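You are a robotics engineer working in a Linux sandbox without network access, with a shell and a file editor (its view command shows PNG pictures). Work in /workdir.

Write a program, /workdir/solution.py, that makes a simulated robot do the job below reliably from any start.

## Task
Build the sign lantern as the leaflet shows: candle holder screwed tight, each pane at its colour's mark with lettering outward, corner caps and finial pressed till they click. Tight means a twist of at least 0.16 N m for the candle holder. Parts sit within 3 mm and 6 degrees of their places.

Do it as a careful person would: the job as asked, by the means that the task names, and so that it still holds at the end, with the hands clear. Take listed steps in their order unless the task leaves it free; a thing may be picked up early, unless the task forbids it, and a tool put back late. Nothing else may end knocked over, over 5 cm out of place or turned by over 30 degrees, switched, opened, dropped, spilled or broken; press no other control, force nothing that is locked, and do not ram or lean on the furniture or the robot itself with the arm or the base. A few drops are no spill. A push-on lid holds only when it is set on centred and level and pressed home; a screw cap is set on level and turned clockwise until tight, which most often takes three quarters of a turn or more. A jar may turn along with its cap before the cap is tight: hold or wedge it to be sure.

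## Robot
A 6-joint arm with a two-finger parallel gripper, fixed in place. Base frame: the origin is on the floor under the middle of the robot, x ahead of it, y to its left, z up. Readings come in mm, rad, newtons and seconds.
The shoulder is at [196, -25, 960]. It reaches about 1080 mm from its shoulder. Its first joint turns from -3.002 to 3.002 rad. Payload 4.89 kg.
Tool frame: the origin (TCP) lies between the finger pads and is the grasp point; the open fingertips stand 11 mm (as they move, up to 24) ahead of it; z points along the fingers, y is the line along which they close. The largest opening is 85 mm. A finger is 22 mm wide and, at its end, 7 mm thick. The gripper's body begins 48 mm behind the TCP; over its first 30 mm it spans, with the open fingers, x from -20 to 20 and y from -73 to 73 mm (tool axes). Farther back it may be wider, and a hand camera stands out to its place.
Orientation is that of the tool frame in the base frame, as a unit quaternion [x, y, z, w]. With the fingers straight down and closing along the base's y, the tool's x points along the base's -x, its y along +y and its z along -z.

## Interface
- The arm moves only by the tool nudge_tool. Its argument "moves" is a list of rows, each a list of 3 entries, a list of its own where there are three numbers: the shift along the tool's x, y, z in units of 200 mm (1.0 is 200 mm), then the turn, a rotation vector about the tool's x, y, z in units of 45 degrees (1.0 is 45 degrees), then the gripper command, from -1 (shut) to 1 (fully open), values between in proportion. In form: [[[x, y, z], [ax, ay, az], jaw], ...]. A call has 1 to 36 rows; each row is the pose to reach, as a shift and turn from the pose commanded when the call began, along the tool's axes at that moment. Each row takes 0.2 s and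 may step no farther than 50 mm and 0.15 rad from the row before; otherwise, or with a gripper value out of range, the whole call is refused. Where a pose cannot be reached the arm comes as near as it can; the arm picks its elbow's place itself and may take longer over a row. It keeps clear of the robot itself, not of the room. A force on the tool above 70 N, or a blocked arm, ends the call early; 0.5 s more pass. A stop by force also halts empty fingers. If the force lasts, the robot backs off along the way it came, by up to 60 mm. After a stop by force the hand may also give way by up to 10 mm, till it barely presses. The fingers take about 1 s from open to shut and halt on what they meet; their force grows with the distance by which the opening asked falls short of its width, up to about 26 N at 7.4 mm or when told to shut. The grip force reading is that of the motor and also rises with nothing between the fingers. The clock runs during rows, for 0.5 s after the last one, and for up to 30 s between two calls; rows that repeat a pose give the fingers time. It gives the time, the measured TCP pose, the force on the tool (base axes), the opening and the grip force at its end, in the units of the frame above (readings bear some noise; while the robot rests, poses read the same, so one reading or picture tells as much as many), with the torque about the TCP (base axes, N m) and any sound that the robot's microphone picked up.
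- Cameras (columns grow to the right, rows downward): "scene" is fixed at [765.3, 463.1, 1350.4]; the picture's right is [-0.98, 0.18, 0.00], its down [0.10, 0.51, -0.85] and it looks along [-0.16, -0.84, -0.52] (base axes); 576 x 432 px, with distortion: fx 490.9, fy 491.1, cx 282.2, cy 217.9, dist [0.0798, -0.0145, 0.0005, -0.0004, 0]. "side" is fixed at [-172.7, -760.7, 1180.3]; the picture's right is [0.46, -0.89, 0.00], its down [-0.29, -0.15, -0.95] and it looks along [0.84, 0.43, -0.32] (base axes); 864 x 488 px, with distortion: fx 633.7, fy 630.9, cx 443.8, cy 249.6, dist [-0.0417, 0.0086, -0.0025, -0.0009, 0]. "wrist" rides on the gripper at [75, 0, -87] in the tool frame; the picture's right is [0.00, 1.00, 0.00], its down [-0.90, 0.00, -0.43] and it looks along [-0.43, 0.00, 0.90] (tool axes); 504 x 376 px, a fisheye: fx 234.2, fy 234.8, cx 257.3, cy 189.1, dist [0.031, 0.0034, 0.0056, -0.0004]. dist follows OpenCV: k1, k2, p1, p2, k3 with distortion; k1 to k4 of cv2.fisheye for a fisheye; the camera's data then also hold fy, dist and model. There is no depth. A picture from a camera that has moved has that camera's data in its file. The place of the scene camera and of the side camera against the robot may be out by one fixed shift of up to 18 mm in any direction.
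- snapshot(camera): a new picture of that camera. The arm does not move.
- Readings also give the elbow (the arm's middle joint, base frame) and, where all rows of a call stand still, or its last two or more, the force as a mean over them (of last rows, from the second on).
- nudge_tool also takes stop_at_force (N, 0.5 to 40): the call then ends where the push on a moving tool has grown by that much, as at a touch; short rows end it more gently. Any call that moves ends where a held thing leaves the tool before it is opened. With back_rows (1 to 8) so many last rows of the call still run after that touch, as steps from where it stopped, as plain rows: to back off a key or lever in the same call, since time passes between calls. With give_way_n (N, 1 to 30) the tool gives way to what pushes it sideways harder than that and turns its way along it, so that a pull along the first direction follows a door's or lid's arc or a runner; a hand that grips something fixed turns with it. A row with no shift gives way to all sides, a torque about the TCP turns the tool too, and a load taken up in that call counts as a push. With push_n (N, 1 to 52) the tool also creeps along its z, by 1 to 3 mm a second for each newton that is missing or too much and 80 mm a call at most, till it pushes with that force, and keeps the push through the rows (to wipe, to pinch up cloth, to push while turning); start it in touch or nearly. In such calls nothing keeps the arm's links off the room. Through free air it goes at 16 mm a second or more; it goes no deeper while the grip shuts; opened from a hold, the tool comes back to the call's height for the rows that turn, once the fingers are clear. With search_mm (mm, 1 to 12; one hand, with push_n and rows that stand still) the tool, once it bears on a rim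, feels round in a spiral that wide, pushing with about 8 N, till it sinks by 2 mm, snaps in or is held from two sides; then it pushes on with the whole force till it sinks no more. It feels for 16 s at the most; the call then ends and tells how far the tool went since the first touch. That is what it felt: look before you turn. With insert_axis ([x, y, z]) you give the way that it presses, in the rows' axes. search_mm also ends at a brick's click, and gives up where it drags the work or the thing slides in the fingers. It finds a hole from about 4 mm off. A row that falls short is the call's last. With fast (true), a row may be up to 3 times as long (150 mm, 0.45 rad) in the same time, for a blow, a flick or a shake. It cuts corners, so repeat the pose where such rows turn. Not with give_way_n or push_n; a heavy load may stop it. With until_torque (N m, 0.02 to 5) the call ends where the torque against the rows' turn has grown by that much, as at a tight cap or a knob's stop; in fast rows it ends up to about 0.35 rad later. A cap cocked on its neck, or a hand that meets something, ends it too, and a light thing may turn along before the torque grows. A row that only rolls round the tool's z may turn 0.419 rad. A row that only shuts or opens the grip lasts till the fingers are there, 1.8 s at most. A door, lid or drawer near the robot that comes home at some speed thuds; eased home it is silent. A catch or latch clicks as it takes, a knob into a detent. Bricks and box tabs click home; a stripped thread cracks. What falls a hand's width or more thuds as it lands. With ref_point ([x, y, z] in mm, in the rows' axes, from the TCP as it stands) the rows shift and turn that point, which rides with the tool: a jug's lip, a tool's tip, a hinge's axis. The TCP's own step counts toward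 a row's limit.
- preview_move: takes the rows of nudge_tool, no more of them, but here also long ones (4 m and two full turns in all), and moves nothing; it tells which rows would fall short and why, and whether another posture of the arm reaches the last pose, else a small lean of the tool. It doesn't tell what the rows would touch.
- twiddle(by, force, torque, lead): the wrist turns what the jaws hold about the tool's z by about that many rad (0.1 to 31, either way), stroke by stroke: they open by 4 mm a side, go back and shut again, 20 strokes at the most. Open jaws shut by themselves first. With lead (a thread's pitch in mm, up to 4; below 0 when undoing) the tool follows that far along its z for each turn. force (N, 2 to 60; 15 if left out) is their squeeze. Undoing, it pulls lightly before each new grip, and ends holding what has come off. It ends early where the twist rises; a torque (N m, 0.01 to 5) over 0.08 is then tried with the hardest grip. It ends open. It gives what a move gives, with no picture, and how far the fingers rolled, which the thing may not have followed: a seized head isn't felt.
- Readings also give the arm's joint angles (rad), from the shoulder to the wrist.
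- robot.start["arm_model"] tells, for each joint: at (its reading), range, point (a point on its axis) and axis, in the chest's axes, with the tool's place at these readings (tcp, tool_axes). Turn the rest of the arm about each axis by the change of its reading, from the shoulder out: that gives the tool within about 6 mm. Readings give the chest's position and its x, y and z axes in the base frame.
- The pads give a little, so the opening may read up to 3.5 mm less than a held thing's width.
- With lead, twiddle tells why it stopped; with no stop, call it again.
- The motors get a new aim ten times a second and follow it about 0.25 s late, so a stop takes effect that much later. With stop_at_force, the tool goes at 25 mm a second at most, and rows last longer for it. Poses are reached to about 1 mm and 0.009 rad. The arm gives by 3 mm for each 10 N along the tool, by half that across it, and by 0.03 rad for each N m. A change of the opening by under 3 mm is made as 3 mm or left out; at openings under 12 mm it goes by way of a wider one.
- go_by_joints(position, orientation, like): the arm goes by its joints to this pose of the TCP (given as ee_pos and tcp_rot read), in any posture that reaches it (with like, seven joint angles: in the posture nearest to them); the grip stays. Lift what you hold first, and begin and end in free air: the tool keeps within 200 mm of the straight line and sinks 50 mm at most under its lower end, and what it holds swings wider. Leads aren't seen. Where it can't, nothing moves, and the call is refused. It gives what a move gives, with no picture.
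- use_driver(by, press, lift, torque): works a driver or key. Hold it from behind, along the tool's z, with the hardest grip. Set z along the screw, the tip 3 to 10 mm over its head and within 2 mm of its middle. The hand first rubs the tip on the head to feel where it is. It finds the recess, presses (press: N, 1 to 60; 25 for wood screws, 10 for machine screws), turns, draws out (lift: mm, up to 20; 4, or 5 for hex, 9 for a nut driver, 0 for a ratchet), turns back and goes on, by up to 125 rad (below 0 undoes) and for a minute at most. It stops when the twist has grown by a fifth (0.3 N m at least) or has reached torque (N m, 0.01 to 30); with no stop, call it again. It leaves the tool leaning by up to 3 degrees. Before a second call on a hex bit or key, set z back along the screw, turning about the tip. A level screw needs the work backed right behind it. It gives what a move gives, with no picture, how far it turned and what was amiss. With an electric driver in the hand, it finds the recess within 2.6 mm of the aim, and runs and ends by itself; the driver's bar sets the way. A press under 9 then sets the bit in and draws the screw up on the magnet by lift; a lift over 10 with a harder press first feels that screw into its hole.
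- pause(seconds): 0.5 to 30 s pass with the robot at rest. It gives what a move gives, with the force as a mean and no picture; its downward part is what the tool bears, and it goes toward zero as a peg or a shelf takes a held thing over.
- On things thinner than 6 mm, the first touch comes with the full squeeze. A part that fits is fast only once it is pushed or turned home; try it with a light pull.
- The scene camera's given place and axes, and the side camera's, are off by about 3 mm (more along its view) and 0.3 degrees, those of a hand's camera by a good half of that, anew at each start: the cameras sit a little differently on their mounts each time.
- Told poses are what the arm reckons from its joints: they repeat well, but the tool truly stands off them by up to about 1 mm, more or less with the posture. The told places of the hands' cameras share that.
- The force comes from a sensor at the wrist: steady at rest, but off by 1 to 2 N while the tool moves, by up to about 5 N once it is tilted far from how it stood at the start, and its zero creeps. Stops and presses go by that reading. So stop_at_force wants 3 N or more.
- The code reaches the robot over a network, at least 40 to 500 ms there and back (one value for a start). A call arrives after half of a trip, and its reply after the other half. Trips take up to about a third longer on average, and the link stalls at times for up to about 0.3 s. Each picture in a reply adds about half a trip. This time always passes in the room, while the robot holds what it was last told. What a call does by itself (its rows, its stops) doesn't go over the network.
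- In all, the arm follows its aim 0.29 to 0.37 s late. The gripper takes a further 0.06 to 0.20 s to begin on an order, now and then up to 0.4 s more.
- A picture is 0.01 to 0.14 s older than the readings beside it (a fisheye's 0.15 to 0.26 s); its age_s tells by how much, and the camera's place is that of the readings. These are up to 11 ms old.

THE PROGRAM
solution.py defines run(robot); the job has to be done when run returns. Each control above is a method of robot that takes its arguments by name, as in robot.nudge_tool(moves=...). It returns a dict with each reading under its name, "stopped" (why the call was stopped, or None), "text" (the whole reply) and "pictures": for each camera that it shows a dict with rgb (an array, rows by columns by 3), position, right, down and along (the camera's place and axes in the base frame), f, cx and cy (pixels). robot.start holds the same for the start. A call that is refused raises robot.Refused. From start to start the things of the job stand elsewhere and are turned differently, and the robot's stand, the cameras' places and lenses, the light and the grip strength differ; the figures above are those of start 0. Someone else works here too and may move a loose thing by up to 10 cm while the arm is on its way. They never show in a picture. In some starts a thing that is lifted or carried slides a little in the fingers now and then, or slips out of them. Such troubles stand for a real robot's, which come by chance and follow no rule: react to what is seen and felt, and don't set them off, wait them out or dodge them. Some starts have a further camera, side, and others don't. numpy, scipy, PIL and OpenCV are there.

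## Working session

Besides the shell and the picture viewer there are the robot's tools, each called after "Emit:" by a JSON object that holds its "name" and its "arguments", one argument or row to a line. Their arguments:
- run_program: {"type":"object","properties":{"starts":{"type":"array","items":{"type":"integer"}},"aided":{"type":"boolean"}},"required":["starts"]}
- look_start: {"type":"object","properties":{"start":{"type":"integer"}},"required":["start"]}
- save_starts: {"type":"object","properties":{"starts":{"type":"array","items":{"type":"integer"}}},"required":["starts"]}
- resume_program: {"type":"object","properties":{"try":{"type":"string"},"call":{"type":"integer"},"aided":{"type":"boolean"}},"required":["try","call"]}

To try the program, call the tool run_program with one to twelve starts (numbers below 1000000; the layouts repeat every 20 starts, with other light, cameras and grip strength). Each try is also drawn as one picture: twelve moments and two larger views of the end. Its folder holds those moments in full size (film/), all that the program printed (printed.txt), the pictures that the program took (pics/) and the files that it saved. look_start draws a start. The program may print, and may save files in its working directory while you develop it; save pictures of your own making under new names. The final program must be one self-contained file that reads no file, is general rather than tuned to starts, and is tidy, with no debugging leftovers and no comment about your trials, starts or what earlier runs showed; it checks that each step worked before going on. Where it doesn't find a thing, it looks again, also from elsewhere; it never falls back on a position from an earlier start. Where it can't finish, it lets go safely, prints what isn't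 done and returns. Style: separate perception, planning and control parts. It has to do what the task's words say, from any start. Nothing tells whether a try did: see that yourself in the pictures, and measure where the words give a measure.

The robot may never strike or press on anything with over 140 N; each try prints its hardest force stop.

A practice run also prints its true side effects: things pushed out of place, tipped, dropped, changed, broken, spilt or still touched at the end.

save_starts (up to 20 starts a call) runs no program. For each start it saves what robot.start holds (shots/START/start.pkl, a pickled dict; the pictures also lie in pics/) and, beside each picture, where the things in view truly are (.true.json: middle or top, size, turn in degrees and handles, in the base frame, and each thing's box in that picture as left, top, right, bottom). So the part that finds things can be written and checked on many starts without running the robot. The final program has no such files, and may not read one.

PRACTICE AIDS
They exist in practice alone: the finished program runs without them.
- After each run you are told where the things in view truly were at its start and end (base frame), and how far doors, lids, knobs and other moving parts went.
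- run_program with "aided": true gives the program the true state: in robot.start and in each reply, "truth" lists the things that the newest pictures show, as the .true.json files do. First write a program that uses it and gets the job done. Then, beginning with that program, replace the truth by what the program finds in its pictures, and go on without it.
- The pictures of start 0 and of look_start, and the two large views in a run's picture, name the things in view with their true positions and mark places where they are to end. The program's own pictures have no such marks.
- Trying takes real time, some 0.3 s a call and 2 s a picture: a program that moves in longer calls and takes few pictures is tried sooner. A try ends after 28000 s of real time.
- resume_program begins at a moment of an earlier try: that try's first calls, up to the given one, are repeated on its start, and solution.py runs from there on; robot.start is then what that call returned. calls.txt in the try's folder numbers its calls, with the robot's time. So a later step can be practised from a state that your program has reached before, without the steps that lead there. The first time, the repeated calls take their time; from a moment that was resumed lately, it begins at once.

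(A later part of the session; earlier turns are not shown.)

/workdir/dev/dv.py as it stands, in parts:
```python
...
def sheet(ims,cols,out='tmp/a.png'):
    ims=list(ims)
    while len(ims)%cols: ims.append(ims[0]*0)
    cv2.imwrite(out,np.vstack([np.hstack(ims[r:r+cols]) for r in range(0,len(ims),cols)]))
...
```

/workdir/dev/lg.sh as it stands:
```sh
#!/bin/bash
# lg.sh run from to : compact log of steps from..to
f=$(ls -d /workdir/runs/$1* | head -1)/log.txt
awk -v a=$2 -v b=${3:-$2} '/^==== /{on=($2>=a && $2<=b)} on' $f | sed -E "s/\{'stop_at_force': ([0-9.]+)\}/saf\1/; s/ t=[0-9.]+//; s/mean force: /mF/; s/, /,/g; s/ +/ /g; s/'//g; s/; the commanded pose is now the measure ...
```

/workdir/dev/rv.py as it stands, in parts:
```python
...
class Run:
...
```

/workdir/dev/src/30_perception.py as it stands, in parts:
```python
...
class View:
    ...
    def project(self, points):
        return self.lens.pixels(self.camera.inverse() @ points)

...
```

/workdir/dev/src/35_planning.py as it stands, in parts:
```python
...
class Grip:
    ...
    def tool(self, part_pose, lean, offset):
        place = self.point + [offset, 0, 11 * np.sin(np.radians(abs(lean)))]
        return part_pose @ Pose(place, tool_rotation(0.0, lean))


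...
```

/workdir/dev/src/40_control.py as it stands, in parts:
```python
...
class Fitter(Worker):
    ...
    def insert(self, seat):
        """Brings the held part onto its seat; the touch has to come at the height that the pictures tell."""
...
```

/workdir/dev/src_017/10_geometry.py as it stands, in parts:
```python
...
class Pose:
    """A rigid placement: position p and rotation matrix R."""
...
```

Emit:
{"name": "run_program", "arguments": {
  "starts": [48,49,51,53,54,55,56,57,58,59,60,62]
}}

```text
start 48: the program ran to its end; ended at 1085 s after 519 calls; force stops 0; side effects: none; picture: runs/019_start48/film.png
truly, at the start (base frame, mm): sign lantern base middle [601.0, -427.0, 751.0], turned -142.0 degrees; sign candle middle [416.0, -493.0, 759.0], turned -135.0 degrees; glass chimney middle [520.0, -597.0, 770.0], turned -135.0 degrees; lantern post middle [884.0, -236.0, 807.0], turned -135.0 degrees; lantern post middle [840.0, -280.0, 807.0], turned -135.0 degrees; lantern post middle [796.0, -324.0, 807.0], turned -135.0 degrees; lantern post middle [753.0, -367.0, 807.0], turned -135.0 degrees; green lantern pane middle [371.0, -650.0, 788.0], turned -135.0 degrees; orange lantern pane middle [431.0, -711.0, 788.0], turned -135.0 degrees; blue lantern pane middle [340.0, -620.0, 788.0], turned -135.0 degrees; yellow lantern pane middle [401.0, -681.0, 788.0], turned -135.0 degrees; lantern top frame middle [735.0, -155.0, 747.0], turned -135.0 degrees; lantern roof middle [282.0, -562.0, 765.0], turned -135.0 degrees; candle holder middle [463.0, -541.0, 747.0], turned -135.0 degrees; corner cap middle [603.0, -207.0, 743.0], turned -135.0 degrees; corner cap middle [640.0, -244.0, 743.0], turned -135.0 degrees
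truly, at the end (base frame, mm): sign lantern base middle [600.0, -427.0, 751.0], turned -142.0 degrees; sign candle middle [600.0, -427.0, 800.0], turned -112.0 degrees; glass chimney middle [601.0, -428.0, 811.0], turned -127.0 degrees; lantern post middle [591.0, -505.0, 816.0], turned 127.0 degrees; lantern post middle [610.0, -349.0, 816.0], turned -142.0 degrees; lantern post middle [678.0, -437.0, 816.0], turned 125.0 degrees; lantern post middle [524.0, -418.0, 816.0], turned -143.0 degrees; green lantern pane middle [568.0, -383.0, 812.0], turned -141.0 degrees; orange lantern pane middle [558.0, -461.0, 812.0], turned -52.0 degrees; blue lantern pane middle [635.0, -471.0, 812.0], turned 39.0 degrees; yellow lantern pane middle [644.0, -394.0, 812.0], turned 128.0 degrees; lantern top frame middle [601.0, -427.0, 873.0], turned 128.0 degrees; lantern roof middle [601.0, -426.0, 902.0], turned -142.0 degrees; candle holder middle [600.0, -427.0, 774.0], turned 77.0 degrees; corner cap middle [610.0, -349.0, 888.0], turned -156.0 degrees; corner cap middle [524.0, -418.0, 888.0], turned -142.0 degrees
The lantern is built.

start 49: the program ran to its end; ended at 1046 s after 491 calls; force stops 0; side effects: none; picture: runs/019_start49/film.png
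truly, at the start (base frame, mm): sign lantern base middle [648.0, -272.0, 751.0], turned -149.0 degrees; sign candle middle [510.0, -396.0, 759.0], turned -130.0 degrees; glass chimney middle [622.0, -491.0, 770.0], turned -130.0 degrees; lantern post middle [998.0, -132.0, 807.0], turned -135.0 degrees; lantern post middle [953.0, -176.0, 807.0], turned -135.0 degrees; lantern post middle [909.0, -219.0, 807.0], turned -135.0 degrees; lantern post middle [865.0, -263.0, 807.0], turned -135.0 degrees; green lantern pane middle [478.0, -556.0, 788.0], turned -130.0 degrees; orange lantern pane middle [544.0, -611.0, 788.0], turned -130.0 degrees; blue lantern pane middle [445.0, -528.0, 788.0], turned -130.0 degrees; yellow lantern pane middle [511.0, -584.0, 788.0], turned -130.0 degrees; lantern top frame middle [850.0, -51.0, 747.0], turned -135.0 degrees; lantern roof middle [402.0, -452.0, 765.0], turned -22.0 degrees; candle holder middle [561.0, -439.0, 747.0], turned -130.0 degrees; corner cap middle [717.0, -101.0, 743.0], turned -135.0 degrees; corner cap middle [754.0, -138.0, 743.0], turned -135.0 degrees
truly, at the end (base frame, mm): sign lantern base middle [648.0, -272.0, 751.0], turned -149.0 degrees; sign candle middle [648.0, -272.0, 800.0], turned -114.0 degrees; glass chimney middle [649.0, -273.0, 811.0], turned -113.0 degrees; lantern post middle [667.0, -196.0, 816.0], turned -150.0 degrees; lantern post middle [573.0, -254.0, 816.0], turned -149.0 degrees; lantern post middle [630.0, -348.0, 816.0], turned 121.0 degrees; lantern post middle [724.0, -291.0, 816.0], turned 122.0 degrees; green lantern pane middle [619.0, -225.0, 812.0], turned -148.0 degrees; orange lantern pane middle [601.0, -302.0, 812.0], turned -59.0 degrees; blue lantern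 pane middle [677.0, -320.0, 812.0], turned 31.0 degrees; yellow lantern pane middle [695.0, -243.0, 812.0], turned 121.0 degrees; lantern top frame middle [648.0, -273.0, 873.0], turned 121.0 degrees; lantern roof middle [648.0, -273.0, 902.0], turned -59.0 degrees; candle holder middle [648.0, -272.0, 774.0], turned -25.0 degrees; corner cap middle [724.0, -291.0, 888.0], turned -135.0 degrees; corner cap middle [573.0, -254.0, 888.0], turned -149.0 degrees
The lantern is built.

start 51: the program ran to its end; ended at 1041 s after 481 calls; force stops 0; side effects: none; picture: runs/019_start51/film.png
truly, at the start (base frame, mm): sign lantern base middle [556.0, -326.0, 751.0], turned 57.0 degrees; sign candle middle [400.0, -431.0, 759.0], turned -132.0 degrees; glass chimney middle [509.0, -530.0, 770.0], turned -132.0 degrees; lantern post middle [883.0, -169.0, 807.0], turned -136.0 degrees; lantern post middle [838.0, -212.0, 807.0], turned -136.0 degrees; lantern post middle [794.0, -255.0, 807.0], turned -136.0 degrees; lantern post middle [749.0, -298.0, 807.0], turned -136.0 degrees; green lantern pane middle [363.0, -590.0, 788.0], turned -132.0 degrees; orange lantern pane middle [426.0, -648.0, 788.0], turned -132.0 degrees; blue lantern pane middle [331.0, -562.0, 788.0], turned -132.0 degrees; yellow lantern pane middle [395.0, -619.0, 788.0], turned -132.0 degrees; lantern top frame middle [736.0, -86.0, 747.0], turned -136.0 degrees; lantern roof middle [270.0, -507.0, 765.0], turned -132.0 degrees; candle holder middle [450.0, -476.0, 747.0], turned -132.0 degrees; corner cap middle [603.0, -135.0, 743.0], turned -136.0 degrees; corner cap middle [639.0, -172.0, 743.0], turned -136.0 degrees
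truly, at the end (base frame, mm): sign lantern base middle [556.0, -326.0, 751.0], turned 57.0 degrees; sign candle middle [557.0, -326.0, 800.0], turned -113.0 degrees; glass chimney middle [557.0, -327.0, 811.0], turned -121.0 degrees; lantern post middle [480.0, -342.0, 816.0], turned -123.0 degrees; lantern post middle [573.0, -402.0, 816.0], turned 148.0 degrees; lantern post middle [540.0, -250.0, 816.0], turned -122.0 degrees; lantern post middle [633.0, -311.0, 816.0], turned 147.0 degrees; green lantern pane middle [603.0, -356.0, 812.0], turned 57.0 degrees; orange lantern pane middle [586.0, -280.0, 812.0], turned 146.0 degrees; blue lantern pane middle [510.0, -295.0, 812.0], turned -123.0 degrees; yellow lantern pane middle [527.0, -372.0, 812.0], turned -34.0 degrees; lantern top frame middle [556.0, -326.0, 873.0], turned 147.0 degrees; lantern roof middle [556.0, -327.0, 902.0], turned -123.0 degrees; candle holder middle [556.0, -326.0, 774.0], turned 62.0 degrees; corner cap middle [633.0, -311.0, 888.0], turned -138.0 degrees; corner cap middle [480.0, -341.0, 888.0], turned -154.0 degrees
The lantern is built.

start 53: the program ran to its end; ended at 1127 s after 502 calls; force stops 0; side effects: none; picture: runs/019_start53/film.png
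truly, at the start (base frame, mm): sign lantern base middle [570.0, -494.0, 751.0], turned -138.0 degrees; sign candle middle [451.0, -608.0, 759.0], turned -135.0 degrees; glass chimney middle [555.0, -711.0, 770.0], turned -135.0 degrees; lantern post middle [911.0, -361.0, 807.0], turned -138.0 degrees; lantern post middle [865.0, -402.0, 807.0], turned -138.0 degrees; lantern post middle [819.0, -444.0, 807.0], turned -138.0 degrees; lantern post middle [772.0, -485.0, 807.0], turned -138.0 degrees; green lantern pane middle [406.0, -765.0, 788.0], turned -135.0 degrees; orange lantern pane middle [467.0, -825.0, 788.0], turned -135.0 degrees; blue lantern pane middle [376.0, -734.0, 788.0], turned -135.0 degrees; yellow lantern pane middle [437.0, -795.0, 788.0], turned -135.0 degrees; lantern top frame middle [767.0, -272.0, 747.0], turned -138.0 degrees; lantern roof middle [318.0, -677.0, 765.0], turned -135.0 degrees; candle holder middle [499.0, -655.0, 747.0], turned -135.0 degrees; corner cap middle [632.0, -316.0, 743.0], turned -138.0 degrees; corner cap middle [667.0, -355.0, 743.0], turned -138.0 degrees
truly, at the end (base frame, mm): sign lantern base middle [570.0, -494.0, 751.0], turned -138.0 degrees; sign candle middle [569.0, -494.0, 800.0], turned -123.0 degrees; glass chimney middle [569.0, -494.0, 811.0], turned -123.0 degrees; lantern post middle [648.0, -499.0, 816.0], turned -138.0 degrees; lantern post middle [492.0, -490.0, 816.0], turned -138.0 degrees; lantern post middle [566.0, -572.0, 816.0], turned 132.0 degrees; lantern post middle [574.0, -416.0, 816.0], turned -139.0 degrees; green lantern pane middle [532.0, -453.0, 812.0], turned -138.0 degrees; orange lantern pane middle [529.0, -532.0, 812.0], turned -48.0 degrees; blue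 lantern pane middle [607.0, -535.0, 812.0], turned 42.0 degrees; yellow lantern pane middle [610.0, -458.0, 812.0], turned 132.0 degrees; lantern top frame middle [570.0, -494.0, 873.0], turned 132.0 degrees; lantern roof middle [570.0, -494.0, 902.0], turned -138.0 degrees; candle holder middle [570.0, -494.0, 774.0], turned 41.0 degrees; corner cap middle [574.0, -416.0, 888.0], turned -141.0 degrees; corner cap middle [492.0, -490.0, 888.0], turned -157.0 degrees
The lantern is built.

start 54: the program ran to its end; ended at 1103 s after 500 calls; force stops 0; side effects: none; picture: runs/019_start54/film.png
truly, at the start (base frame, mm): sign lantern base middle [565.0, -402.0, 751.0], turned -147.0 degrees; sign candle middle [416.0, -493.0, 759.0], turned -135.0 degrees; glass chimney middle [520.0, -597.0, 770.0], turned -135.0 degrees; lantern post middle [897.0, -225.0, 807.0], turned -131.0 degrees; lantern post middle [856.0, -271.0, 807.0], turned -131.0 degrees; lantern post middle [815.0, -318.0, 807.0], turned -131.0 degrees; lantern post middle [774.0, -365.0, 807.0], turned -131.0 degrees; green lantern pane middle [371.0, -650.0, 788.0], turned -135.0 degrees; orange lantern pane middle [431.0, -711.0, 788.0], turned -135.0 degrees; blue lantern pane middle [340.0, -620.0, 788.0], turned -135.0 degrees; yellow lantern pane middle [401.0, -681.0, 788.0], turned -135.0 degrees; lantern top frame middle [744.0, -154.0, 747.0], turned -131.0 degrees; lantern roof middle [282.0, -562.0, 765.0], turned -135.0 degrees; candle holder middle [463.0, -541.0, 747.0], turned -135.0 degrees; corner cap middle [615.0, -214.0, 743.0], turned -131.0 degrees; corner cap middle [654.0, -248.0, 743.0], turned -131.0 degrees
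truly, at the end (base frame, mm): sign lantern base middle [565.0, -402.0, 751.0], turned -147.0 degrees; sign candle middle [565.0, -401.0, 800.0], turned -117.0 degrees; glass chimney middle [566.0, -402.0, 811.0], turned -40.0 degrees; lantern post middle [641.0, -418.0, 816.0], turned 123.0 degrees; lantern post middle [549.0, -478.0, 816.0], turned 121.0 degrees; lantern post middle [489.0, -385.0, 816.0], turned -149.0 degrees; lantern post middle [581.0, -325.0, 816.0], turned 122.0 degrees; green lantern pane middle [535.0, -356.0, 812.0], turned -147.0 degrees; orange lantern pane middle [519.0, -431.0, 812.0], turned -57.0 degrees; blue lantern pane middle [595.0, -449.0, 812.0], turned 33.0 degrees; yellow lantern pane middle [611.0, -372.0, 812.0], turned 123.0 degrees; lantern top frame middle [565.0, -401.0, 873.0], turned 123.0 degrees; lantern roof middle [565.0, -401.0, 902.0], turned -147.0 degrees; candle holder middle [565.0, -402.0, 774.0], turned 46.0 degrees; corner cap middle [549.0, -478.0, 888.0], turned -146.0 degrees; corner cap middle [581.0, -325.0, 888.0], turned -131.0 degrees
The lantern is built.

start 55: the program ran to its end; ended at 1078 s after 517 calls; force stops 0; side effects: none; picture: runs/019_start55/film.png
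truly, at the start (base frame, mm): sign lantern base middle [577.0, -361.0, 751.0], turned -139.0 degrees; sign candle middle [435.0, -468.0, 759.0], turned -130.0 degrees; glass chimney middle [547.0, -562.0, 770.0], turned -130.0 degrees; lantern post middle [915.0, -216.0, 807.0], turned -143.0 degrees; lantern post middle [866.0, -253.0, 807.0], turned -143.0 degrees; lantern post middle [816.0, -290.0, 807.0], turned -143.0 degrees; lantern post middle [766.0, -327.0, 807.0], turned -143.0 degrees; green lantern pane middle [403.0, -628.0, 788.0], turned -130.0 degrees; orange lantern pane middle [469.0, -683.0, 788.0], turned -130.0 degrees; blue lantern pane middle [370.0, -600.0, 788.0], turned -130.0 degrees; yellow lantern pane middle [436.0, -655.0, 788.0], turned -130.0 degrees; lantern top frame middle [780.0, -115.0, 747.0], turned -143.0 degrees; lantern roof middle [308.0, -547.0, 765.0], turned -130.0 degrees; candle holder middle [486.0, -511.0, 747.0], turned -130.0 degrees; corner cap middle [641.0, -147.0, 743.0], turned -143.0 degrees; corner cap middle [673.0, -189.0, 743.0], turned -143.0 degrees
truly, at the end (base frame, mm): sign lantern base middle [578.0, -361.0, 751.0], turned -139.0 degrees; sign candle middle [577.0, -361.0, 800.0], turned -118.0 degrees; glass chimney middle [578.0, -361.0, 811.0], turned -119.0 degrees; lantern post middle [572.0, -439.0, 816.0], turned 133.0 degrees; lantern post middle [500.0, -355.0, 816.0], turned -139.0 degrees; lantern post middle [583.0, -283.0, 816.0], turned 131.0 degrees; lantern post middle [655.0, -366.0, 816.0], turned 131.0 degrees; green lantern pane middle [541.0, -318.0, 812.0], turned -139.0 degrees; orange lantern pane middle [536.0, -398.0, 812.0], turned -49.0 degrees; blue lantern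 pane middle [614.0, -403.0, 812.0], turned 41.0 degrees; yellow lantern pane middle [619.0, -324.0, 812.0], turned 131.0 degrees; lantern top frame middle [578.0, -360.0, 873.0], turned 131.0 degrees; lantern roof middle [578.0, -361.0, 902.0], turned -139.0 degrees; candle holder middle [578.0, -361.0, 774.0], turned 41.0 degrees; corner cap middle [655.0, -366.0, 888.0], turned -133.0 degrees; corner cap middle [500.0, -355.0, 888.0], turned -163.0 degrees
The lantern is built.

start 56: the program ran to its end; ended at 1122 s after 493 calls; force stops 0; side effects: none; picture: runs/019_start56/film.png
truly, at the start (base frame, mm): sign lantern base middle [571.0, -326.0, 751.0], turned 139.0 degrees; sign candle middle [381.0, -387.0, 759.0], turned -135.0 degrees; glass chimney middle [485.0, -491.0, 770.0], turned -135.0 degrees; lantern post middle [849.0, -130.0, 807.0], turned -135.0 degrees; lantern post middle [805.0, -174.0, 807.0], turned -135.0 degrees; lantern post middle [761.0, -217.0, 807.0], turned -135.0 degrees; lantern post middle [717.0, -261.0, 807.0], turned -135.0 degrees; green lantern pane middle [335.0, -544.0, 788.0], turned -135.0 degrees; orange lantern pane middle [396.0, -605.0, 788.0], turned -135.0 degrees; blue lantern pane middle [305.0, -514.0, 788.0], turned -135.0 degrees; yellow lantern pane middle [366.0, -574.0, 788.0], turned -135.0 degrees; lantern top frame middle [700.0, -49.0, 747.0], turned -135.0 degrees; lantern roof middle [247.0, -456.0, 765.0], turned -135.0 degrees; candle holder middle [428.0, -435.0, 747.0], turned -135.0 degrees; corner cap middle [568.0, -101.0, 743.0], turned -135.0 degrees; corner cap middle [605.0, -138.0, 743.0], turned -135.0 degrees
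truly, at the end (base frame, mm): sign lantern base middle [571.0, -326.0, 751.0], turned 139.0 degrees; sign candle middle [571.0, -326.0, 800.0], turned -116.0 degrees; glass chimney middle [571.0, -326.0, 811.0], turned -116.0 degrees; lantern post middle [493.0, -330.0, 816.0], turned -131.0 degrees; lantern post middle [649.0, -320.0, 816.0], turned 139.0 degrees; lantern post middle [565.0, -248.0, 816.0], turned -131.0 degrees; lantern post middle [576.0, -403.0, 816.0], turned 138.0 degrees; green lantern pane middle [607.0, -284.0, 812.0], turned 139.0 degrees; orange lantern pane middle [529.0, -289.0, 812.0], turned -131.0 degrees; blue lantern pane middle [535.0, -367.0, 812.0], turned -41.0 degrees; yellow lantern pane middle [613.0, -361.0, 812.0], turned 49.0 degrees; lantern top frame middle [571.0, -326.0, 873.0], turned 139.0 degrees; lantern roof middle [571.0, -326.0, 903.0], turned -131.0 degrees; candle holder middle [571.0, -326.0, 774.0], turned 54.0 degrees; corner cap middle [576.0, -403.0, 888.0], turned -147.0 degrees; corner cap middle [493.0, -330.0, 888.0], turned -161.0 degrees
The lantern is built.

start 57: the program ran to its end; ended at 890 s after 417 calls; force stops 0; side effects: none; picture: runs/019_start57/film.png
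truly, at the start (base frame, mm): sign lantern base middle [527.0, -296.0, 751.0], turned -130.0 degrees; sign candle middle [349.0, -392.0, 759.0], turned -128.0 degrees; glass chimney middle [465.0, -483.0, 770.0], turned -128.0 degrees; lantern post middle [854.0, -129.0, 807.0], turned -138.0 degrees; lantern post middle [807.0, -171.0, 807.0], turned -138.0 degrees; lantern post middle [761.0, -212.0, 807.0], turned -138.0 degrees; lantern post middle [715.0, -253.0, 807.0], turned -138.0 degrees; green lantern pane middle [323.0, -553.0, 788.0], turned -128.0 degrees; orange lantern pane middle [391.0, -606.0, 788.0], turned -128.0 degrees; blue lantern pane middle [289.0, -527.0, 788.0], turned -128.0 degrees; yellow lantern pane middle [357.0, -580.0, 788.0], turned -128.0 degrees; lantern top frame middle [710.0, -41.0, 747.0], turned -138.0 degrees; lantern roof middle [225.0, -477.0, 765.0], turned -128.0 degrees; candle holder middle [402.0, -433.0, 747.0], turned -128.0 degrees; corner cap middle [575.0, -85.0, 743.0], turned -138.0 degrees; corner cap middle [609.0, -124.0, 743.0], turned -138.0 degrees
truly, at the end (base frame, mm): sign lantern base middle [527.0, -296.0, 751.0], turned -130.0 degrees; sign candle middle [527.0, -296.0, 800.0], turned -93.0 degrees; glass chimney middle [527.0, -295.0, 811.0], turned -108.0 degrees; lantern post middle [534.0, -373.0, 816.0], turned 141.0 degrees; lantern post middle [450.0, -302.0, 816.0], turned -130.0 degrees; lantern post middle [521.0, -218.0, 816.0], turned 141.0 degrees; lantern post middle [605.0, -289.0, 816.0], turned 141.0 degrees; green lantern pane middle [322.0, -558.0, 788.0], turned -128.0 degrees; orange lantern pane middle [492.0, -338.0, 812.0], turned -41.0 degrees; blue lantern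 pane middle [569.0, -330.0, 812.0], turned 50.0 degrees; yellow lantern pane middle [563.0, -254.0, 812.0], turned 140.0 degrees; lantern top frame middle [710.0, -41.0, 747.0], turned -138.0 degrees; lantern roof middle [224.0, -476.0, 765.0], turned -128.0 degrees; candle holder middle [527.0, -296.0, 774.0], turned 52.0 degrees; corner cap middle [575.0, -85.0, 743.0], turned -138.0 degrees; corner cap middle [609.0, -124.0, 743.0], turned -138.0 degrees
Stopped at green pane: the green pane does not go into its place. Not done: green pane, top frame, corner cap 1, corner cap 2, corner cap 3, corner cap 4, roof, finial.

start 58: the program ran to its end; ended at 985 s after 491 calls; force stops 0; side effects: none; picture: runs/019_start58/film.png
truly, at the start (base frame, mm): sign lantern base middle [624.0, -331.0, 751.0], turned -143.0 degrees; sign candle middle [447.0, -405.0, 759.0], turned -137.0 degrees; glass chimney middle [547.0, -513.0, 770.0], turned -137.0 degrees; lantern post middle [920.0, -138.0, 807.0], turned -138.0 degrees; lantern post middle [874.0, -180.0, 807.0], turned -138.0 degrees; lantern post middle [828.0, -221.0, 807.0], turned -138.0 degrees; lantern post middle [782.0, -263.0, 807.0], turned -138.0 degrees; green lantern pane middle [396.0, -560.0, 788.0], turned -137.0 degrees; orange lantern pane middle [455.0, -623.0, 788.0], turned -137.0 degrees; blue lantern pane middle [367.0, -529.0, 788.0], turned -137.0 degrees; yellow lantern pane middle [426.0, -592.0, 788.0], turned -137.0 degrees; lantern top frame middle [776.0, -50.0, 747.0], turned -138.0 degrees; lantern roof middle [344.0, -438.0, 765.0], turned 51.0 degrees; candle holder middle [493.0, -454.0, 747.0], turned -137.0 degrees; corner cap middle [641.0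, -95.0, 743.0], turned -138.0 degrees; corner cap middle [676.0, -134.0, 743.0], turned -138.0 degrees
truly, at the end (base frame, mm): sign lantern base middle [624.0, -331.0, 751.0], turned -143.0 degrees; sign candle middle [623.0, -331.0, 800.0], turned -130.0 degrees; glass chimney middle [624.0, -331.0, 811.0], turned -131.0 degrees; lantern post middle [613.0, -408.0, 816.0], turned 128.0 degrees; lantern post middle [546.0, -320.0, 816.0], turned -143.0 degrees; lantern post middle [701.0, -341.0, 816.0], turned 127.0 degrees; lantern post middle [634.0, -254.0, 816.0], turned -143.0 degrees; green lantern pane middle [589.0, -287.0, 812.0], turned -142.0 degrees; orange lantern pane middle [580.0, -365.0, 812.0], turned -53.0 degrees; blue lantern pane middle [657.0, -375.0, 812.0], turned 37.0 degrees; yellow lantern pane middle [667.0, -298.0, 812.0], turned 128.0 degrees; lantern top frame middle [623.0, -331.0, 873.0], turned 127.0 degrees; lantern roof middle [622.0, -331.0, 902.0], turned 37.0 degrees; candle holder middle [624.0, -331.0, 774.0], turned 58.0 degrees; corner cap middle [701.0, -341.0, 888.0], turned -130.0 degrees; corner cap middle [546.0, -320.0, 888.0], turned -161.0 degrees
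The lantern is built.

start 59: the program ran to its end; ended at 1081 s after 485 calls; force stops 0; side effects: none; picture: runs/019_start59/film.png
truly, at the start (base frame, mm): sign lantern base middle [558.0, -415.0, 751.0], turned -134.0 degrees; sign candle middle [416.0, -494.0, 759.0], turned -135.0 degrees; glass chimney middle [520.0, -598.0, 770.0], turned -135.0 degrees; lantern post middle [880.0, -258.0, 807.0], turned -138.0 degrees; lantern post middle [834.0, -299.0, 807.0], turned -138.0 degrees; lantern post middle [788.0, -340.0, 807.0], turned -138.0 degrees; lantern post middle [742.0, -382.0, 807.0], turned -138.0 degrees; green lantern pane middle [370.0, -650.0, 788.0], turned -135.0 degrees; orange lantern pane middle [431.0, -711.0, 788.0], turned -135.0 degrees; blue lantern pane middle [340.0, -620.0, 788.0], turned -135.0 degrees; yellow lantern pane middle [401.0, -681.0, 788.0], turned -135.0 degrees; lantern top frame middle [736.0, -169.0, 747.0], turned -138.0 degrees; lantern roof middle [282.0, -562.0, 765.0], turned -135.0 degrees; candle holder middle [463.0, -541.0, 747.0], turned -135.0 degrees; corner cap middle [601.0, -214.0, 743.0], turned -138.0 degrees; corner cap middle [636.0, -253.0, 743.0], turned -138.0 degrees
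truly, at the end (base frame, mm): sign lantern base middle [559.0, -415.0, 751.0], turned -134.0 degrees; sign candle middle [558.0, -415.0, 800.0], turned -119.0 degrees; glass chimney middle [558.0, -415.0, 811.0], turned -135.0 degrees; lantern post middle [559.0, -493.0, 816.0], turned 137.0 degrees; lantern post middle [480.0, -416.0, 816.0], turned -134.0 degrees; lantern post middle [557.0, -338.0, 816.0], turned 136.0 degrees; lantern post middle [636.0, -415.0, 816.0], turned 138.0 degrees; green lantern pane middle [519.0, -377.0, 812.0], turned -135.0 degrees; orange lantern pane middle [519.0, -455.0, 812.0], turned -44.0 degrees; blue lantern pane middle [598.0, -454.0, 812.0], turned 46.0 degrees; yellow lantern pane middle [597.0, -377.0, 812.0], turned 136.0 degrees; lantern top frame middle [558.0, -415.0, 873.0], turned 135.0 degrees; lantern roof middle [558.0, -415.0, 902.0], turned -135.0 degrees; candle holder middle [559.0, -415.0, 774.0], turned 45.0 degrees; corner cap middle [636.0, -415.0, 888.0], turned -137.0 degrees; corner cap middle [480.0, -416.0, 888.0], turned -152.0 degrees
The lantern is built.

start 60: the program ran to its end; ended at 1033 s after 518 calls; force stops 0; side effects: none; picture: runs/019_start60/film.png
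truly, at the start (base frame, mm): sign lantern base middle [658.0, -365.0, 751.0], turned -130.0 degrees; sign candle middle [522.0, -458.0, 759.0], turned -135.0 degrees; glass chimney middle [626.0, -562.0, 770.0], turned -135.0 degrees; lantern post middle [991.0, -217.0, 807.0], turned -139.0 degrees; lantern post middle [944.0, -258.0, 807.0], turned -139.0 degrees; lantern post middle [898.0, -299.0, 807.0], turned -139.0 degrees; lantern post middle [851.0, -340.0, 807.0], turned -139.0 degrees; green lantern pane middle [476.0, -615.0, 788.0], turned -135.0 degrees; orange lantern pane middle [537.0, -676.0, 788.0], turned -135.0 degrees; blue lantern pane middle [446.0, -585.0, 788.0], turned -135.0 degrees; yellow lantern pane middle [507.0, -645.0, 788.0], turned -135.0 degrees; lantern top frame middle [847.0, -127.0, 747.0], turned -139.0 degrees; lantern roof middle [424.0, -514.0, 765.0], turned -126.0 degrees; candle holder middle [569.0, -506.0, 747.0], turned -135.0 degrees; corner cap middle [712.0, -171.0, 743.0], turned -139.0 degrees; corner cap middle [747.0, -210.0, 743.0], turned -139.0 degrees
truly, at the end (base frame, mm): sign lantern base middle [658.0, -365.0, 751.0], turned -130.0 degrees; sign candle middle [657.0, -365.0, 800.0], turned -116.0 degrees; glass chimney middle [657.0, -365.0, 811.0], turned -116.0 degrees; lantern post middle [579.0, -372.0, 816.0], turned -130.0 degrees; lantern post middle [651.0, -288.0, 816.0], turned -126.0 degrees; lantern post middle [663.0, -443.0, 816.0], turned 140.0 degrees; lantern post middle [735.0, -359.0, 816.0], turned 140.0 degrees; green lantern pane middle [615.0, -330.0, 812.0], turned -131.0 degrees; orange lantern pane middle [621.0, -408.0, 812.0], turned -40.0 degrees; blue lantern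 pane middle [699.0, -401.0, 812.0], turned 49.0 degrees; yellow lantern pane middle [693.0, -323.0, 812.0], turned 139.0 degrees; lantern top frame middle [657.0, -365.0, 873.0], turned 139.0 degrees; lantern roof middle [657.0, -366.0, 902.0], turned -130.0 degrees; candle holder middle [658.0, -365.0, 774.0], turned 9.0 degrees; corner cap middle [735.0, -359.0, 888.0], turned -134.0 degrees; corner cap middle [579.0, -372.0, 888.0], turned -162.0 degrees
The lantern is built.

start 62: the program ran to its end; ended at 997 s after 471 calls; force stops 0; side effects: none; picture: runs/019_start62/film.png
truly, at the start (base frame, mm): sign lantern base middle [666.0, -292.0, 751.0], turned -49.0 degrees; sign candle middle [477.0, -352.0, 759.0], turned -133.0 degrees; glass chimney middle [585.0, -451.0, 770.0], turned -133.0 degrees; lantern post middle [956.0, -106.0, 807.0], turned -141.0 degrees; lantern post middle [908.0, -145.0, 807.0], turned -141.0 degrees; lantern post middle [860.0, -185.0, 807.0], turned -141.0 degrees; lantern post middle [812.0, -224.0, 807.0], turned -141.0 degrees; green lantern pane middle [438.0, -511.0, 788.0], turned -133.0 degrees; orange lantern pane middle [502.0, -569.0, 788.0], turned -133.0 degrees; blue lantern pane middle [407.0, -482.0, 788.0], turned -133.0 degrees; yellow lantern pane middle [470.0, -540.0, 788.0], turned -133.0 degrees; lantern top frame middle [816.0, -11.0, 747.0], turned -141.0 degrees; lantern roof middle [367.0, -401.0, 765.0], turned -168.0 degrees; candle holder middle [527.0, -397.0, 747.0], turned -133.0 degrees; corner cap middle [679.0, -50.0, 743.0], turned -141.0 degrees; corner cap middle [712.0, -90.0, 743.0], turned -141.0 degrees
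truly, at the end (base frame, mm): sign lantern base middle [666.0, -292.0, 751.0], turned -49.0 degrees; sign candle middle [665.0, -292.0, 800.0], turned -106.0 degrees; glass chimney middle [666.0, -292.0, 811.0], turned -107.0 degrees; lantern post middle [743.0, -298.0, 816.0], turned 131.0 degrees; lantern post middle [671.0, -215.0, 816.0], turned 131.0 degrees; lantern post middle [588.0, -287.0, 816.0], turned -136.0 degrees; lantern post middle [660.0, -370.0, 816.0], turned 132.0 degrees; green lantern pane middle [624.0, -328.0, 812.0], turned -50.0 degrees; orange lantern pane middle [702.0, -334.0, 812.0], turned 41.0 degrees; blue lantern pane middle [707.0, -256.0, 812.0], turned 131.0 degrees; yellow lantern pane middle [629.0, -251.0, 812.0], turned -139.0 degrees; lantern top frame middle [666.0, -292.0, 873.0], turned 131.0 degrees; lantern roof middle [665.0, -292.0, 902.0], turned -139.0 degrees; candle holder middle [666.0, -292.0, 774.0], turned -20.0 degrees; corner cap middle [743.0, -298.0, 888.0], turned -115.0 degrees; corner cap middle [671.0, -214.0, 888.0], turned -145.0 degrees
The lantern is built.
```

```bash
cd /workdir; python dev/an.py 019 360; W=170 dev/lg.sh 019_start57 11 | sed -n 14,75p
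```

```text
## 019_start48
  1 candle holder : #39 NOTE found candle holder [ 406.4 -557.9  732.9] yaw 0.0 tilt 0.0 ; #70 press
  2 candle : #146 confirm[31] CANDLE s0.84/98 d[0.5,-1.1,-2.7]
  6 post 3 : #234 confirm[55] POST s0.76/112 d[0.5,-0.6,-2.1]
  10 orange pane : #325 HELD[81] v1 g0.25 -0.,0.,-35. sw-0.0,0.0,0.0
  11 green pane : #353 line_up[87] BASE s0.96/75 d[2.3,0.0,0.0]
## 019_start49
  4 post 1 : #149 HELD[34] v1 g0.16 -0.,0.,-2.2 sw-0.0,0.0,0.0 ; #152 HELD[35] v2 g0.16 -0.,0.,-2.2 sw-0.0,0.0,0.0 ; #152 HELD[35] v1 g0.20 -0.,0.,-2.2 sw-0.0,0.0,0.0
  6 post 3 : #199 confirm[48] POST s0.74/112 d[1.9,-2.5,-1.9]
  7 post 4 : #210 HELD[52] v1 g0.75 1.6,0.,-1.7 sw0.0,-0.3,0.0 ; #213 HELD[53] v2 g0.65 1.5,0.,-1.5 sw-0.0,0.0,-0.0 ; #213 HELD[53] v1 g0.55 1.,-0.,-1.8 sw-0.0,0.0,-0.0 ; #221 confirm[54] POST s0.74/114 d[1.2,-2.8,-1.9]
  10 orange pane : #284 try_to_take[71] PANE s0.80/136 d[2.8,3.2,0.0]
  11 green pane : #331 GAP 4.2
## 019_start51
  1 candle holder : #46 press
  2 candle : #111 press ; #112 GAP 3.1
  4 post 1 : #146 HELD[34] v1 g0.17 0.,0.,-2.2 sw0.0,0.0,-0.0 ; #149 HELD[35] v2 g0.19 0.,0.,-2.2 sw0.0,0.0,-0.0 ; #149 HELD[35] v1 g0.20 0.,0.,-2.2 sw0.0,0.0,-0.0 ; #151 GAP 2.2
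  6 post 3 : #183 HELD[46] v1 g2.95 -0.,0.,-16. sw0.0,0.0,0.0 ; #186 HELD[47] v2 g2.86 -0.,0.,-16. sw0.0,0.0,0.0 ; #186 HELD[47] v1 g2.76 0.,0.,-16.2 sw0.0,0.0,0.0
## 019_start53
  1 candle holder : #46 press
  2 candle : #130 confirm[24] CANDLE s0.69/98 d[0.6,-0.5,-2.8]
  10 orange pane : #307 HELD[74] v1 g0.50 6.4,-0.,3.1 sw0.0,-2.0,-0.0 ; #311 peck ; #317 GAP 3.6
  14 corner cap 2 : #406 line_up[99] POST_PIN s0.40/15 d[-0.5,-0.1,0.0]
## 019_start54
  3 chimney : #125 look_over[25] CHIMNEY s0.09/140 d[-1.3,5.5,0.0] ; #131 NOTE found chimney [ 436.8 -616.5  733.3] yaw 0.0 tilt 0.0
  8 yellow pane : #247 HELD[63] v1 g0.65 0.,0.,-8.5 sw0.0,0.0,-0.0 ; #250 HELD[64] v2 g0.67 0.,0.,-8.5 sw0.0,0.0,-0.0 ; #250 HELD[64] v1 g0.61 0.,0.,-8.5 sw0.0,0.0,-0.0 ; #257 GAP -2.6
  9 blue pane : #287 GAP 2.8
  14 corner cap 2 : #414 confirm[104] CAP s0.75/54 d[-1.0,1.5,2.4]
## 019_start55
  1 candle holder : #46 press
  2 candle : #121 press
  10 orange pane : #289 look_over[70] PANE s0.85/322 d[-0.8,3.3,-0.0]
  17 roof : #459 try_to_take[114] ROOF s0.01/170 d[-2.3,-0.9,0.0] ; #466 NOTE found roof [ 366.4 -497.   733.5] yaw 49.5 tilt 0.0
## 019_start56
  1 candle holder : #47 press ; #49 SEARCH [-0.2,0.1,0.0]
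  13 corner cap 1 : #371 line_up[93] POST_PIN s0.35/17 d[-0.3,0.4,0.0]
  14 corner cap 2 : #394 line_up[99] POST_PIN s0.46/13 d[-0.0,-0.0,0.0]
## 019_start57
  4 post 1 : #152 GAP 2.4
  5 post 2 : #172 GAP 3.0
  7 post 4 : #211 GAP 2.2
  9 blue pane : #259 line_up[66] BASE s0.81/113 d[-0.5,2.1,0.0]
  10 orange pane : #289 HELD[73] v1 g0.31 -0.,0.,-6.2 sw0.0,-0.0,0.0 ; #292 HELD[74] v2 g0.57 -0.,0.,-6.5 sw0.0,-0.0,0.0 ; #292 HELD[74] v1 g1.04 -0.,-0.,-35.5 sw0.0,-0.0,0.0 ; #299 GAP -4.3 ; #300 NOTE attempt 1 ; #302 HELD[75] v1 g0.54 -0.,0.,-6.5 sw0.0,-0.0,0.0 ; #305 HELD[76] v2 g0.76 -0.,0.,-6.5 sw0.0,-0.0,0.0 ; #305 HELD[76] v1 g1.00 -0.,-0.,-30. sw0.0,-0.0,0.0
  11 green pane : #332 HELD[82] v1 g0.36 0.,0.,-8. sw0.0,-0.0,-0.0 ; #335 HELD[83] v2 g0.59 0.,0.,-8.7 sw0.0,-0.0,-0.0 ; #335 HELD[83] v1 g0.94 0.,0.,-36.5 sw0.0,-0.0,-0.0 ; #343 GAP -5.1 ; #344 NOTE attempt 1 ; #346 HELD[84] v1 g1.06 0.,0.,-12.5 sw0.0,-0.0,-0.0 ; #349 HELD[85] v2 g1.10 0.,0.,-12.5 sw0.0,-0.0,-0.0 ; #349 HELD[85] v1 g1.67 0.,0.,-37. sw0.0,-0.0,-0.0 ; #357 GAP
## 019_start58
  1 candle holder : #39 HELD[16] v1 g0.35 0.,0.,-3.2 sw0.0,0.0,0.0 ; #42 HELD[17] v2 g0.27 0.,0.,-3.2 sw0.0,0.0,0.0 ; #42 HELD[17] v1 g0.18 0.,0.,-3.2 sw0.0,0.0,0.0
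  3 chimney : #128 HELD[28] v1 g2.07 -0.,-0.,-5.8 sw0.0,0.0,0.0 ; #131 HELD[29] v2 g2.14 -0.,-0.,-6. sw0.0,0.0,0.0 ; #131 HELD[29] v1 g2.25 -0.,-0.,-6. sw0.0,0.0,0.0
  10 orange pane : #291 HELD[73] v1 g0.51 0.,0.,-6.5 sw0.0,0.0,0.0 ; #294 HELD[74] v2 g0.62 0.,0.,-7. sw0.0,0.0,0.0 ; #294 HELD[74] v1 g0.74 0.,0.,-7. sw0.0,0.0,0.0
  12 top frame : #345 HELD[86] v1 g2.47 -0.1,0.1,-6. sw0.5,0.2,0.0 ; #348 HELD[87] v2 g2.46 -0.1,0.1,-6.2 sw0.3,0.3,-0.0 ; #348 HELD[87] v1 g2.39 -0.,0.1,-6.2 sw0.5,0.0,-0.0
## 019_start59
  2 candle : #125 press ; #129 confirm[24] CANDLE s0.69/98 d[0.2,-0.2,-2.2]
  14 corner cap 2 : #398 confirm[100] CAP s0.85/54 d[-1.4,0.5,3.0]
  16 corner cap 4 : #437 line_up[111] POST_PIN s0.46/15 d[0.2,0.4,0.0] ; #444 confirm[112] CAP s0.91/54 d[-1.6,0.7,2.9]
## 019_start60
  2 candle : #122 GAP 2.4
  11 green pane : #315 try_to_take[78] PANE s0.46/138 d[-4.1,-5.8,0.0]
  12 top frame : #347 line_up[87] BASE s1.00/26 d[2.2,2.2,0.0]
## 019_start62
 fit PANE [ 322.8 -553.3 732.6] yaw 51.8 tilt 1.5 sup 0.86/465 d=[0.15,-0.07,0.0] r=[-0.1 -0.1 -0.1]
#324 settle.move n=5 p=[320.5,-552.5,827.9] r=52.3/0.2,-0.1 F=[-0.1,-1.3,-1.0] T=[0.18,0.0,0.01] w=16.7/0.0 
#325 settle.move n=5 p=[320.5,-552.5,827.9] r=51.8/0.3,-0.0 F=[0.2,-1.3,-0.8] T=[0.17,0.04,0.01] w=16.7/0.1 
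#326 settle.move n=5 p=[321.4,-552.7,828.0] r=51.8/0.3,-0.0 F=[-0.4,-1.6,-0.9] T=[0.22,-0.06,0.02] w=16.7/0.0 
#327 settle.move n=5 p=[321.5,-551.5,828.1] r=51.8/0.3,-0.0 F=[-0.1,-1.1,-0.8] T=[0.16,-0.02,0.01] w=16.7/0.1 
#328 take.work_fingers n=3 p=[321.8,-551.8,828.1] r=51.4/0.4,-0.2 F=[1.8,-2.4,-0.8] T=[0.08,-0.1,0.09] w=3.1/21.2 mF[1.2,-2.0,-0.79]
#329 LOOK 81 fit_pane.take.take [ 322.3 -551.7 828.1]
#330 take.move n=6 p=[321.4,-551.9,877.3] r=51.4/-0.1,-0.0 F=[0.2,-0.7,-2.5] T=[0.1,0.02,0.01] w=2.7/21.3 
 took lean 0 offset 0
#331 travel.move n=20 p=[481.6,-231.5,1023.7] r=49.9/0.2,0.1 F=[-0.8,-0.8,-1.7] T=[0.1,-0.13,0.01] w=2.7/21.2 
#332 LOOK 82 fit_pane.insert.line_up [ 481.9 -231.4 1023.9]
 held PANE gain 0.36 foot [ 0. 0. -8.] swing 0.0,-0.0,-0.0 views 1 sw (0,0,0)
 fit BASE [ 526.3 -296.6 756.6] yaw -40.2 tilt 0.0 sup 0.99/75 d=[-0.67,-0.5,0.0] r=[0. 0. 0.5]
#333 line_up.move n=5 p=[484.7,-261.2,1032.7] r=50.4/0.2,0.1 F=[-0.9,-1.6,-2.4] T=[0.25,-0.11,0.01] w=2.7/21.2 
#334 line_up.feel n=9 saf4.0 p=[484.6,-261.3,999.3] r=50.4/0.2,0.1 F=[-0.3,0.0,-1.6] T=[0.0,-0.03,0.02] w=2.7/20.6 
#335 LOOK 83 fit_pane.insert.line_up [ 485. -261.1 999.4]
 held PANE gain 0.59 foot [ 0. 0. -8.7] swing 0.0,-0.0,-0.0 views 2 sw (0,0,0)
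 held PANE gain 0.94 foot [ 0. 0. -36.5] swing 0.0,-0.0,-0.0 views 1 sw (0,0,0)
 fit BASE [ 525.8 -296.1 756.6] yaw -40.8 tilt 0.0 sup 0.97/99 d=[-0.52,0.53,0.0] r=[ 0. 0. -0.6]
#336 line_up.move n=5 p=[485.0,-260.6,1028.3] r=50.4/0.2,0.1 F=[-0.8,-0.5,-2.6] T=[0.07,-0.11,0.0] w=2.7/20.9 
#337 settle.move n=5 p=[483.9,-260.4,1028.5] r=49.3/0.2,0.1 F=[-0.1,-1.2,-2.6] T=[0.17,-0.01,0.0] w=2.7/21.2 
#338 settle.move n=5 p=[484.2,-259.6,1028.4] r=49.3/0.2,0.1 F=[-0.1,-1.5,-2.7] T=[0.22,-0.01,0.0] w=2.7/21.1 
#339 slide_in.move n=1 p=[484.2,-259.6,1028.4] r=49.3/0.2,0.1 F=[0.0,-1.3,-2.5] T=[0.19,-0.01,-0.01] w=2.7/21.5 mF[-0.13,-1.29,-2.66]
#340 slide_in.feel n=17 saf3.0 p=[484.2,-259.4,1006.4] r=49.3/0.2,0.1 F=[-0.7,-1.1,-2.6] T=[0.15,-0.1,0.01] w=2.7/21.6 
#341 slide_in.move n=1 p=[484.2,-259.4,1006.6] r=49.3/0.2,0.1 F=[-0.8,-1.2,-2.7] T=[0.15,-0.1,0.01] w=2.7/20.7 mF[-0.75,-1.15,-2.66]
#342 slide_in.feel n=16 saf3.0 p=[484.4,-259.0,986.5] r=49.3/0.2,0.1 F=[-0.4,-0.7,-1.6] T=[0.1,-0.05,0.01] w=2.7/20.8 
#343 slide_in.feel n=33 saf6.0 p=[484.3,-259.6,883.6] r=49.3/0.2,0.1 F=[-0.2,-1.9,-2.2] T=[0.26,-0.02,0.03] w=2.7/21.9 
 gap -5.1 off [-0.1 0. ]
#344 insert.move n=9 p=[484.0,-258.8,1060.8] r=49.3/0.2,0.1 F=[-0.5,-0.1,-2.1] T=[0.02,-0.07,0.0] w=2.7/21.0 
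NOTE attempt 1
#345 travel.move n=9 p=[459.5,-262.2,1061.4] r=49.9/-0.1,0.3 F=[-0.4,-0.3,-2.4] T=[0.06,-0.04,0.01] w=2.7/21.3 
#346 LOOK 84 fit_pane.insert.line_up [ 459.9 -261.7 1061.6]
 held PANE gain 1.06 foot [ 0. 0. -12.5] swing 0.0,-0.0,-0.0 views 1 sw (0,0,0)
 fit BASE [ 526.3 -296.5 756.6] yaw -40.2 tilt 0.0 sup 0.95/86 d=[0.47,-0.4,0.0] r=[0. 0. 0.6]
#347 line_up.move n=5 p=[484.8,-260.6,1037.4] r=50.3/0.2,0.2 F=[-1.4,-0.2,-1.8] T=[0.03,-0.2,0.02] w=2.7/21.5 
#348 line_up.feel n=9 saf4.0 p=[484.9,-261.0,1004.0] r=50.3/0.2,0.2 F=[-0.3,-1.3,-2.3] T=[0.18,-0.04,0.03] w=2.7/21.0 
#349 LOOK 85 fit_pane.insert.line_up [ 485.2 -260.6 1004.5]
 held PANE gain 1.10 foot [ 0. 0. -12.5] swing 0.0,-0.0,-0.0 views 2 sw (0,0,0)
 held PANE gain 1.67 foot [ 0. 0. -37.] swing 0.0,-0.0,-0.0 views 1 sw (0,0,0)
 fit BASE [ 525.7 -296. 756.6] yaw -40.6 tilt 0.0 sup 0.99/98 d=[-0.6,0.55,0.0] r=[ 0. 0. -0.4]
#350 line_up.move n=5 p=[484.7,-261.0,1029.1] r=50.3/0.2,0.2 F=[-0.5,-0.6,-2.8] T=[0.09,-0.07,0.0] w=2.7/20.9 
#351 settle.move n=5 p=[485.1,-260.1,1028.9] r=49.4/0.2,0.2 F=[-0.2,-0.5,-2.5] T=[0.08,-0.03,0.02] w=2.7/21.4 
#352 settle.move n=5 p=[484.2,-259.8,1028.7] r=49.4/0.2,0.2 F=[0.3,-0.7,-2.7] T=[0.11,0.04,0.02] w=2.7/21.2 
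#353 slide_in.move n=1 p=[484.2,-259.8,1028.7] r=49.4/0.2,0.2 F=[0.2,-0.9,-2.6] T=[0.14,0.02,0.02] w=2.7/20.8 mF[0.33,-0.72,-2.63]
#354 slide_in.feel n=17 saf3.0 p=[484.2,-259.9,1007.1] r=49.4/0.2,0.2 F=[0.0,-0.8,-2.9] T=[0.1,-0.01,0.03] w=2.7/21.4 
#355 slide_in.move n=1 p=[484.2,-259.8,1007.3] r=49.4/0.2,0.2 F=[-0.1,-0.7,-3.1] T=[0.09,-0.02,0.02] w=2.7/21.1 mF[-0.09,-0.77,-2.96]
#356 slide_in.feel n=16 saf3.0 p=[483.6,-259.8,987.5] r=49.4/0.2,0.2 F=[-0.6,-1.2,-2.2] T=[0.16,-0.09,0.01] w=2.7/21.1 
#357 slide_in.feel n=33 saf6.0 p=[484.2,-259.9,884.0] r=49.4/0.2,0.2 F=[0.3,-0.9,-2.2] T=[0.14,0.04,0.02] w=2.7/21.1 
 gap -5.2 off [-0. -0.1]
#358 insert.move n=9 p=[483.7,-259.1,1061.4] r=49.4/-0.2,0.2 F=[-0.1,-1.0,-2.2] T=[0.14,-0.01,0.0] w=2.7/21.1 
NOTE attempt 2
#359 travel.move n=9 p=[486.9,-286.0,1061.6] r=49.8/-0.2,0.2 F=[-0.6,-0.5,-1.6] T=[0.07,-0.07,0.01] w=2.7/20.4 
#360 LOOK 86 fit_pane.insert.line_up [ 487.3 -285.9 1061.6]
 held PANE gain 0.52 foot [ 0. 0. -6.5] swing 0.0,-0.0,-0.0 views 1 sw (0,0,0)
 fit BASE [ 526. -296.6 756.6] yaw -40.5 tilt 0.0 sup 1.00/100 d=[0.35,-0.62,0.0] r=[0. 0. 0.1]
#361 line_up.move n=5 p=[484.6,-260.7,1031.6] r=49.9/-0.2,0.2 F=[-1.1,-1.0,-2.7] T=[0.14,-0.15,0.01] w=2.7/21.6 
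#362 line_up.feel n=9 saf4.0 p=[485.1,-261.0,998.2] r=49.9/-0.2,0.2 F=[-0.3,-0.8,-1.9] T=[0.12,-0.05,0.03] w=2.7/21.7 
#363 LOOK 87 fit_pane.insert.line_up [ 485.4 -260.7 998.2]
 held PANE gain 1.03 foot [ 0. 0. -12.5] swing 0.0,-0.0,-0.0 views 2 sw (0,0,0)
 held PANE gain 1.49 foot [ 0. 0. -32.] swing 0.0,-0.0,-0.0 views 1 sw (0,0,0)
 fit BASE [ 526.1 -296.1 756.6] yaw -40.4 tilt 0.0 sup 0.88/98 d=[0.03,0.43,0.0] r=[0. 0. 0.1]
#364 line_up.move n=5 p=[485.3,-261.0,1023.9] r=49.9/-0.2,0.2 F=[-0.2,-0.9,-1.7] T=[0.12,-0.02,0.0] w=2.7/21.2 
```

```bash
cd /workdir && cat dev/h5.py; python - <<'E'
import sys; sys.path.insert(0,'dev')
from rv import *
r=Run('019_start57'); ims=[]
for k in (81,82,83,85,73,74):
    v=r[k]; im=v.image[...,::-1].astype(np.uint8); s=2.2
    im=cv2.resize(im[:300,170:350],None,fx=s,fy=s,interpolation=cv2.INTER_CUBIC)
    h=r.meta[k].get('hold') or r.meta[82]['hold']; h=Pose(*h)
    for sl,c in ((0,(0,255,0)),(12,(0,255,255)),(36,(0,0,255))):
        for x in (-50,50):
            p=(v.project(v.tool@h@np.array([x,0,-sl]))-[170,0]+.5)*s; cv2.line(im,(int(p[0])-40,int(p[1])),(int(p[0])-20,int(p[1])),c,1)
    for x in (-50,50):
        p=(v.project(v.tool@h@np.array([x,0,108]))-[170,0]+.5)*s; cv2.line(im,(int(p[0])-40,int(p[1])),(int(p[0])-20,int(p[1])),(255,0,255),1)
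    cv2.putText(im,str(k),(3,14),0,.5,(255,255,255),1); ims.append(im)
sheet(ims[:5],5)
E
```

```text
"""offline in-hand fits for the runs given; only shapes named"""
import sys; sys.path.insert(0,'/workdir/dev')
from rv import *
names=sys.argv[1].split(','); ims=[]
for d in sys.argv[2:]:
    r=Run(d); prev=None
    for k,m in enumerate(r.meta):
        if 'hold' not in m: prev=None; continue
        n=m['fits'][0][0]; views=[r[k]] if prev is None else [r[prev],r[k]]; prev=k if prev is None else None
        if n not in names: continue
        shape=globals()[n]; hold=Pose(*m['hold']); part=Part([x for x in KINDS.values() if x.shape is shape][0],Pose()); part.lean=int(abs(hold.R[2,2])<.995)
        t=time.time(); h,g=fit_held(shape,hold,views[-int(os.environ.get('NV',2)):],*part.play(False)); e=hold.inverse()@h
        print(d[-2:],k,n,len(views),f'g {g:.2f}',e.p.round(1),rotation_vector(e.R).round(1),f'{time.time()-t:.1f}s', '<<<' if g>.25 else '')
```

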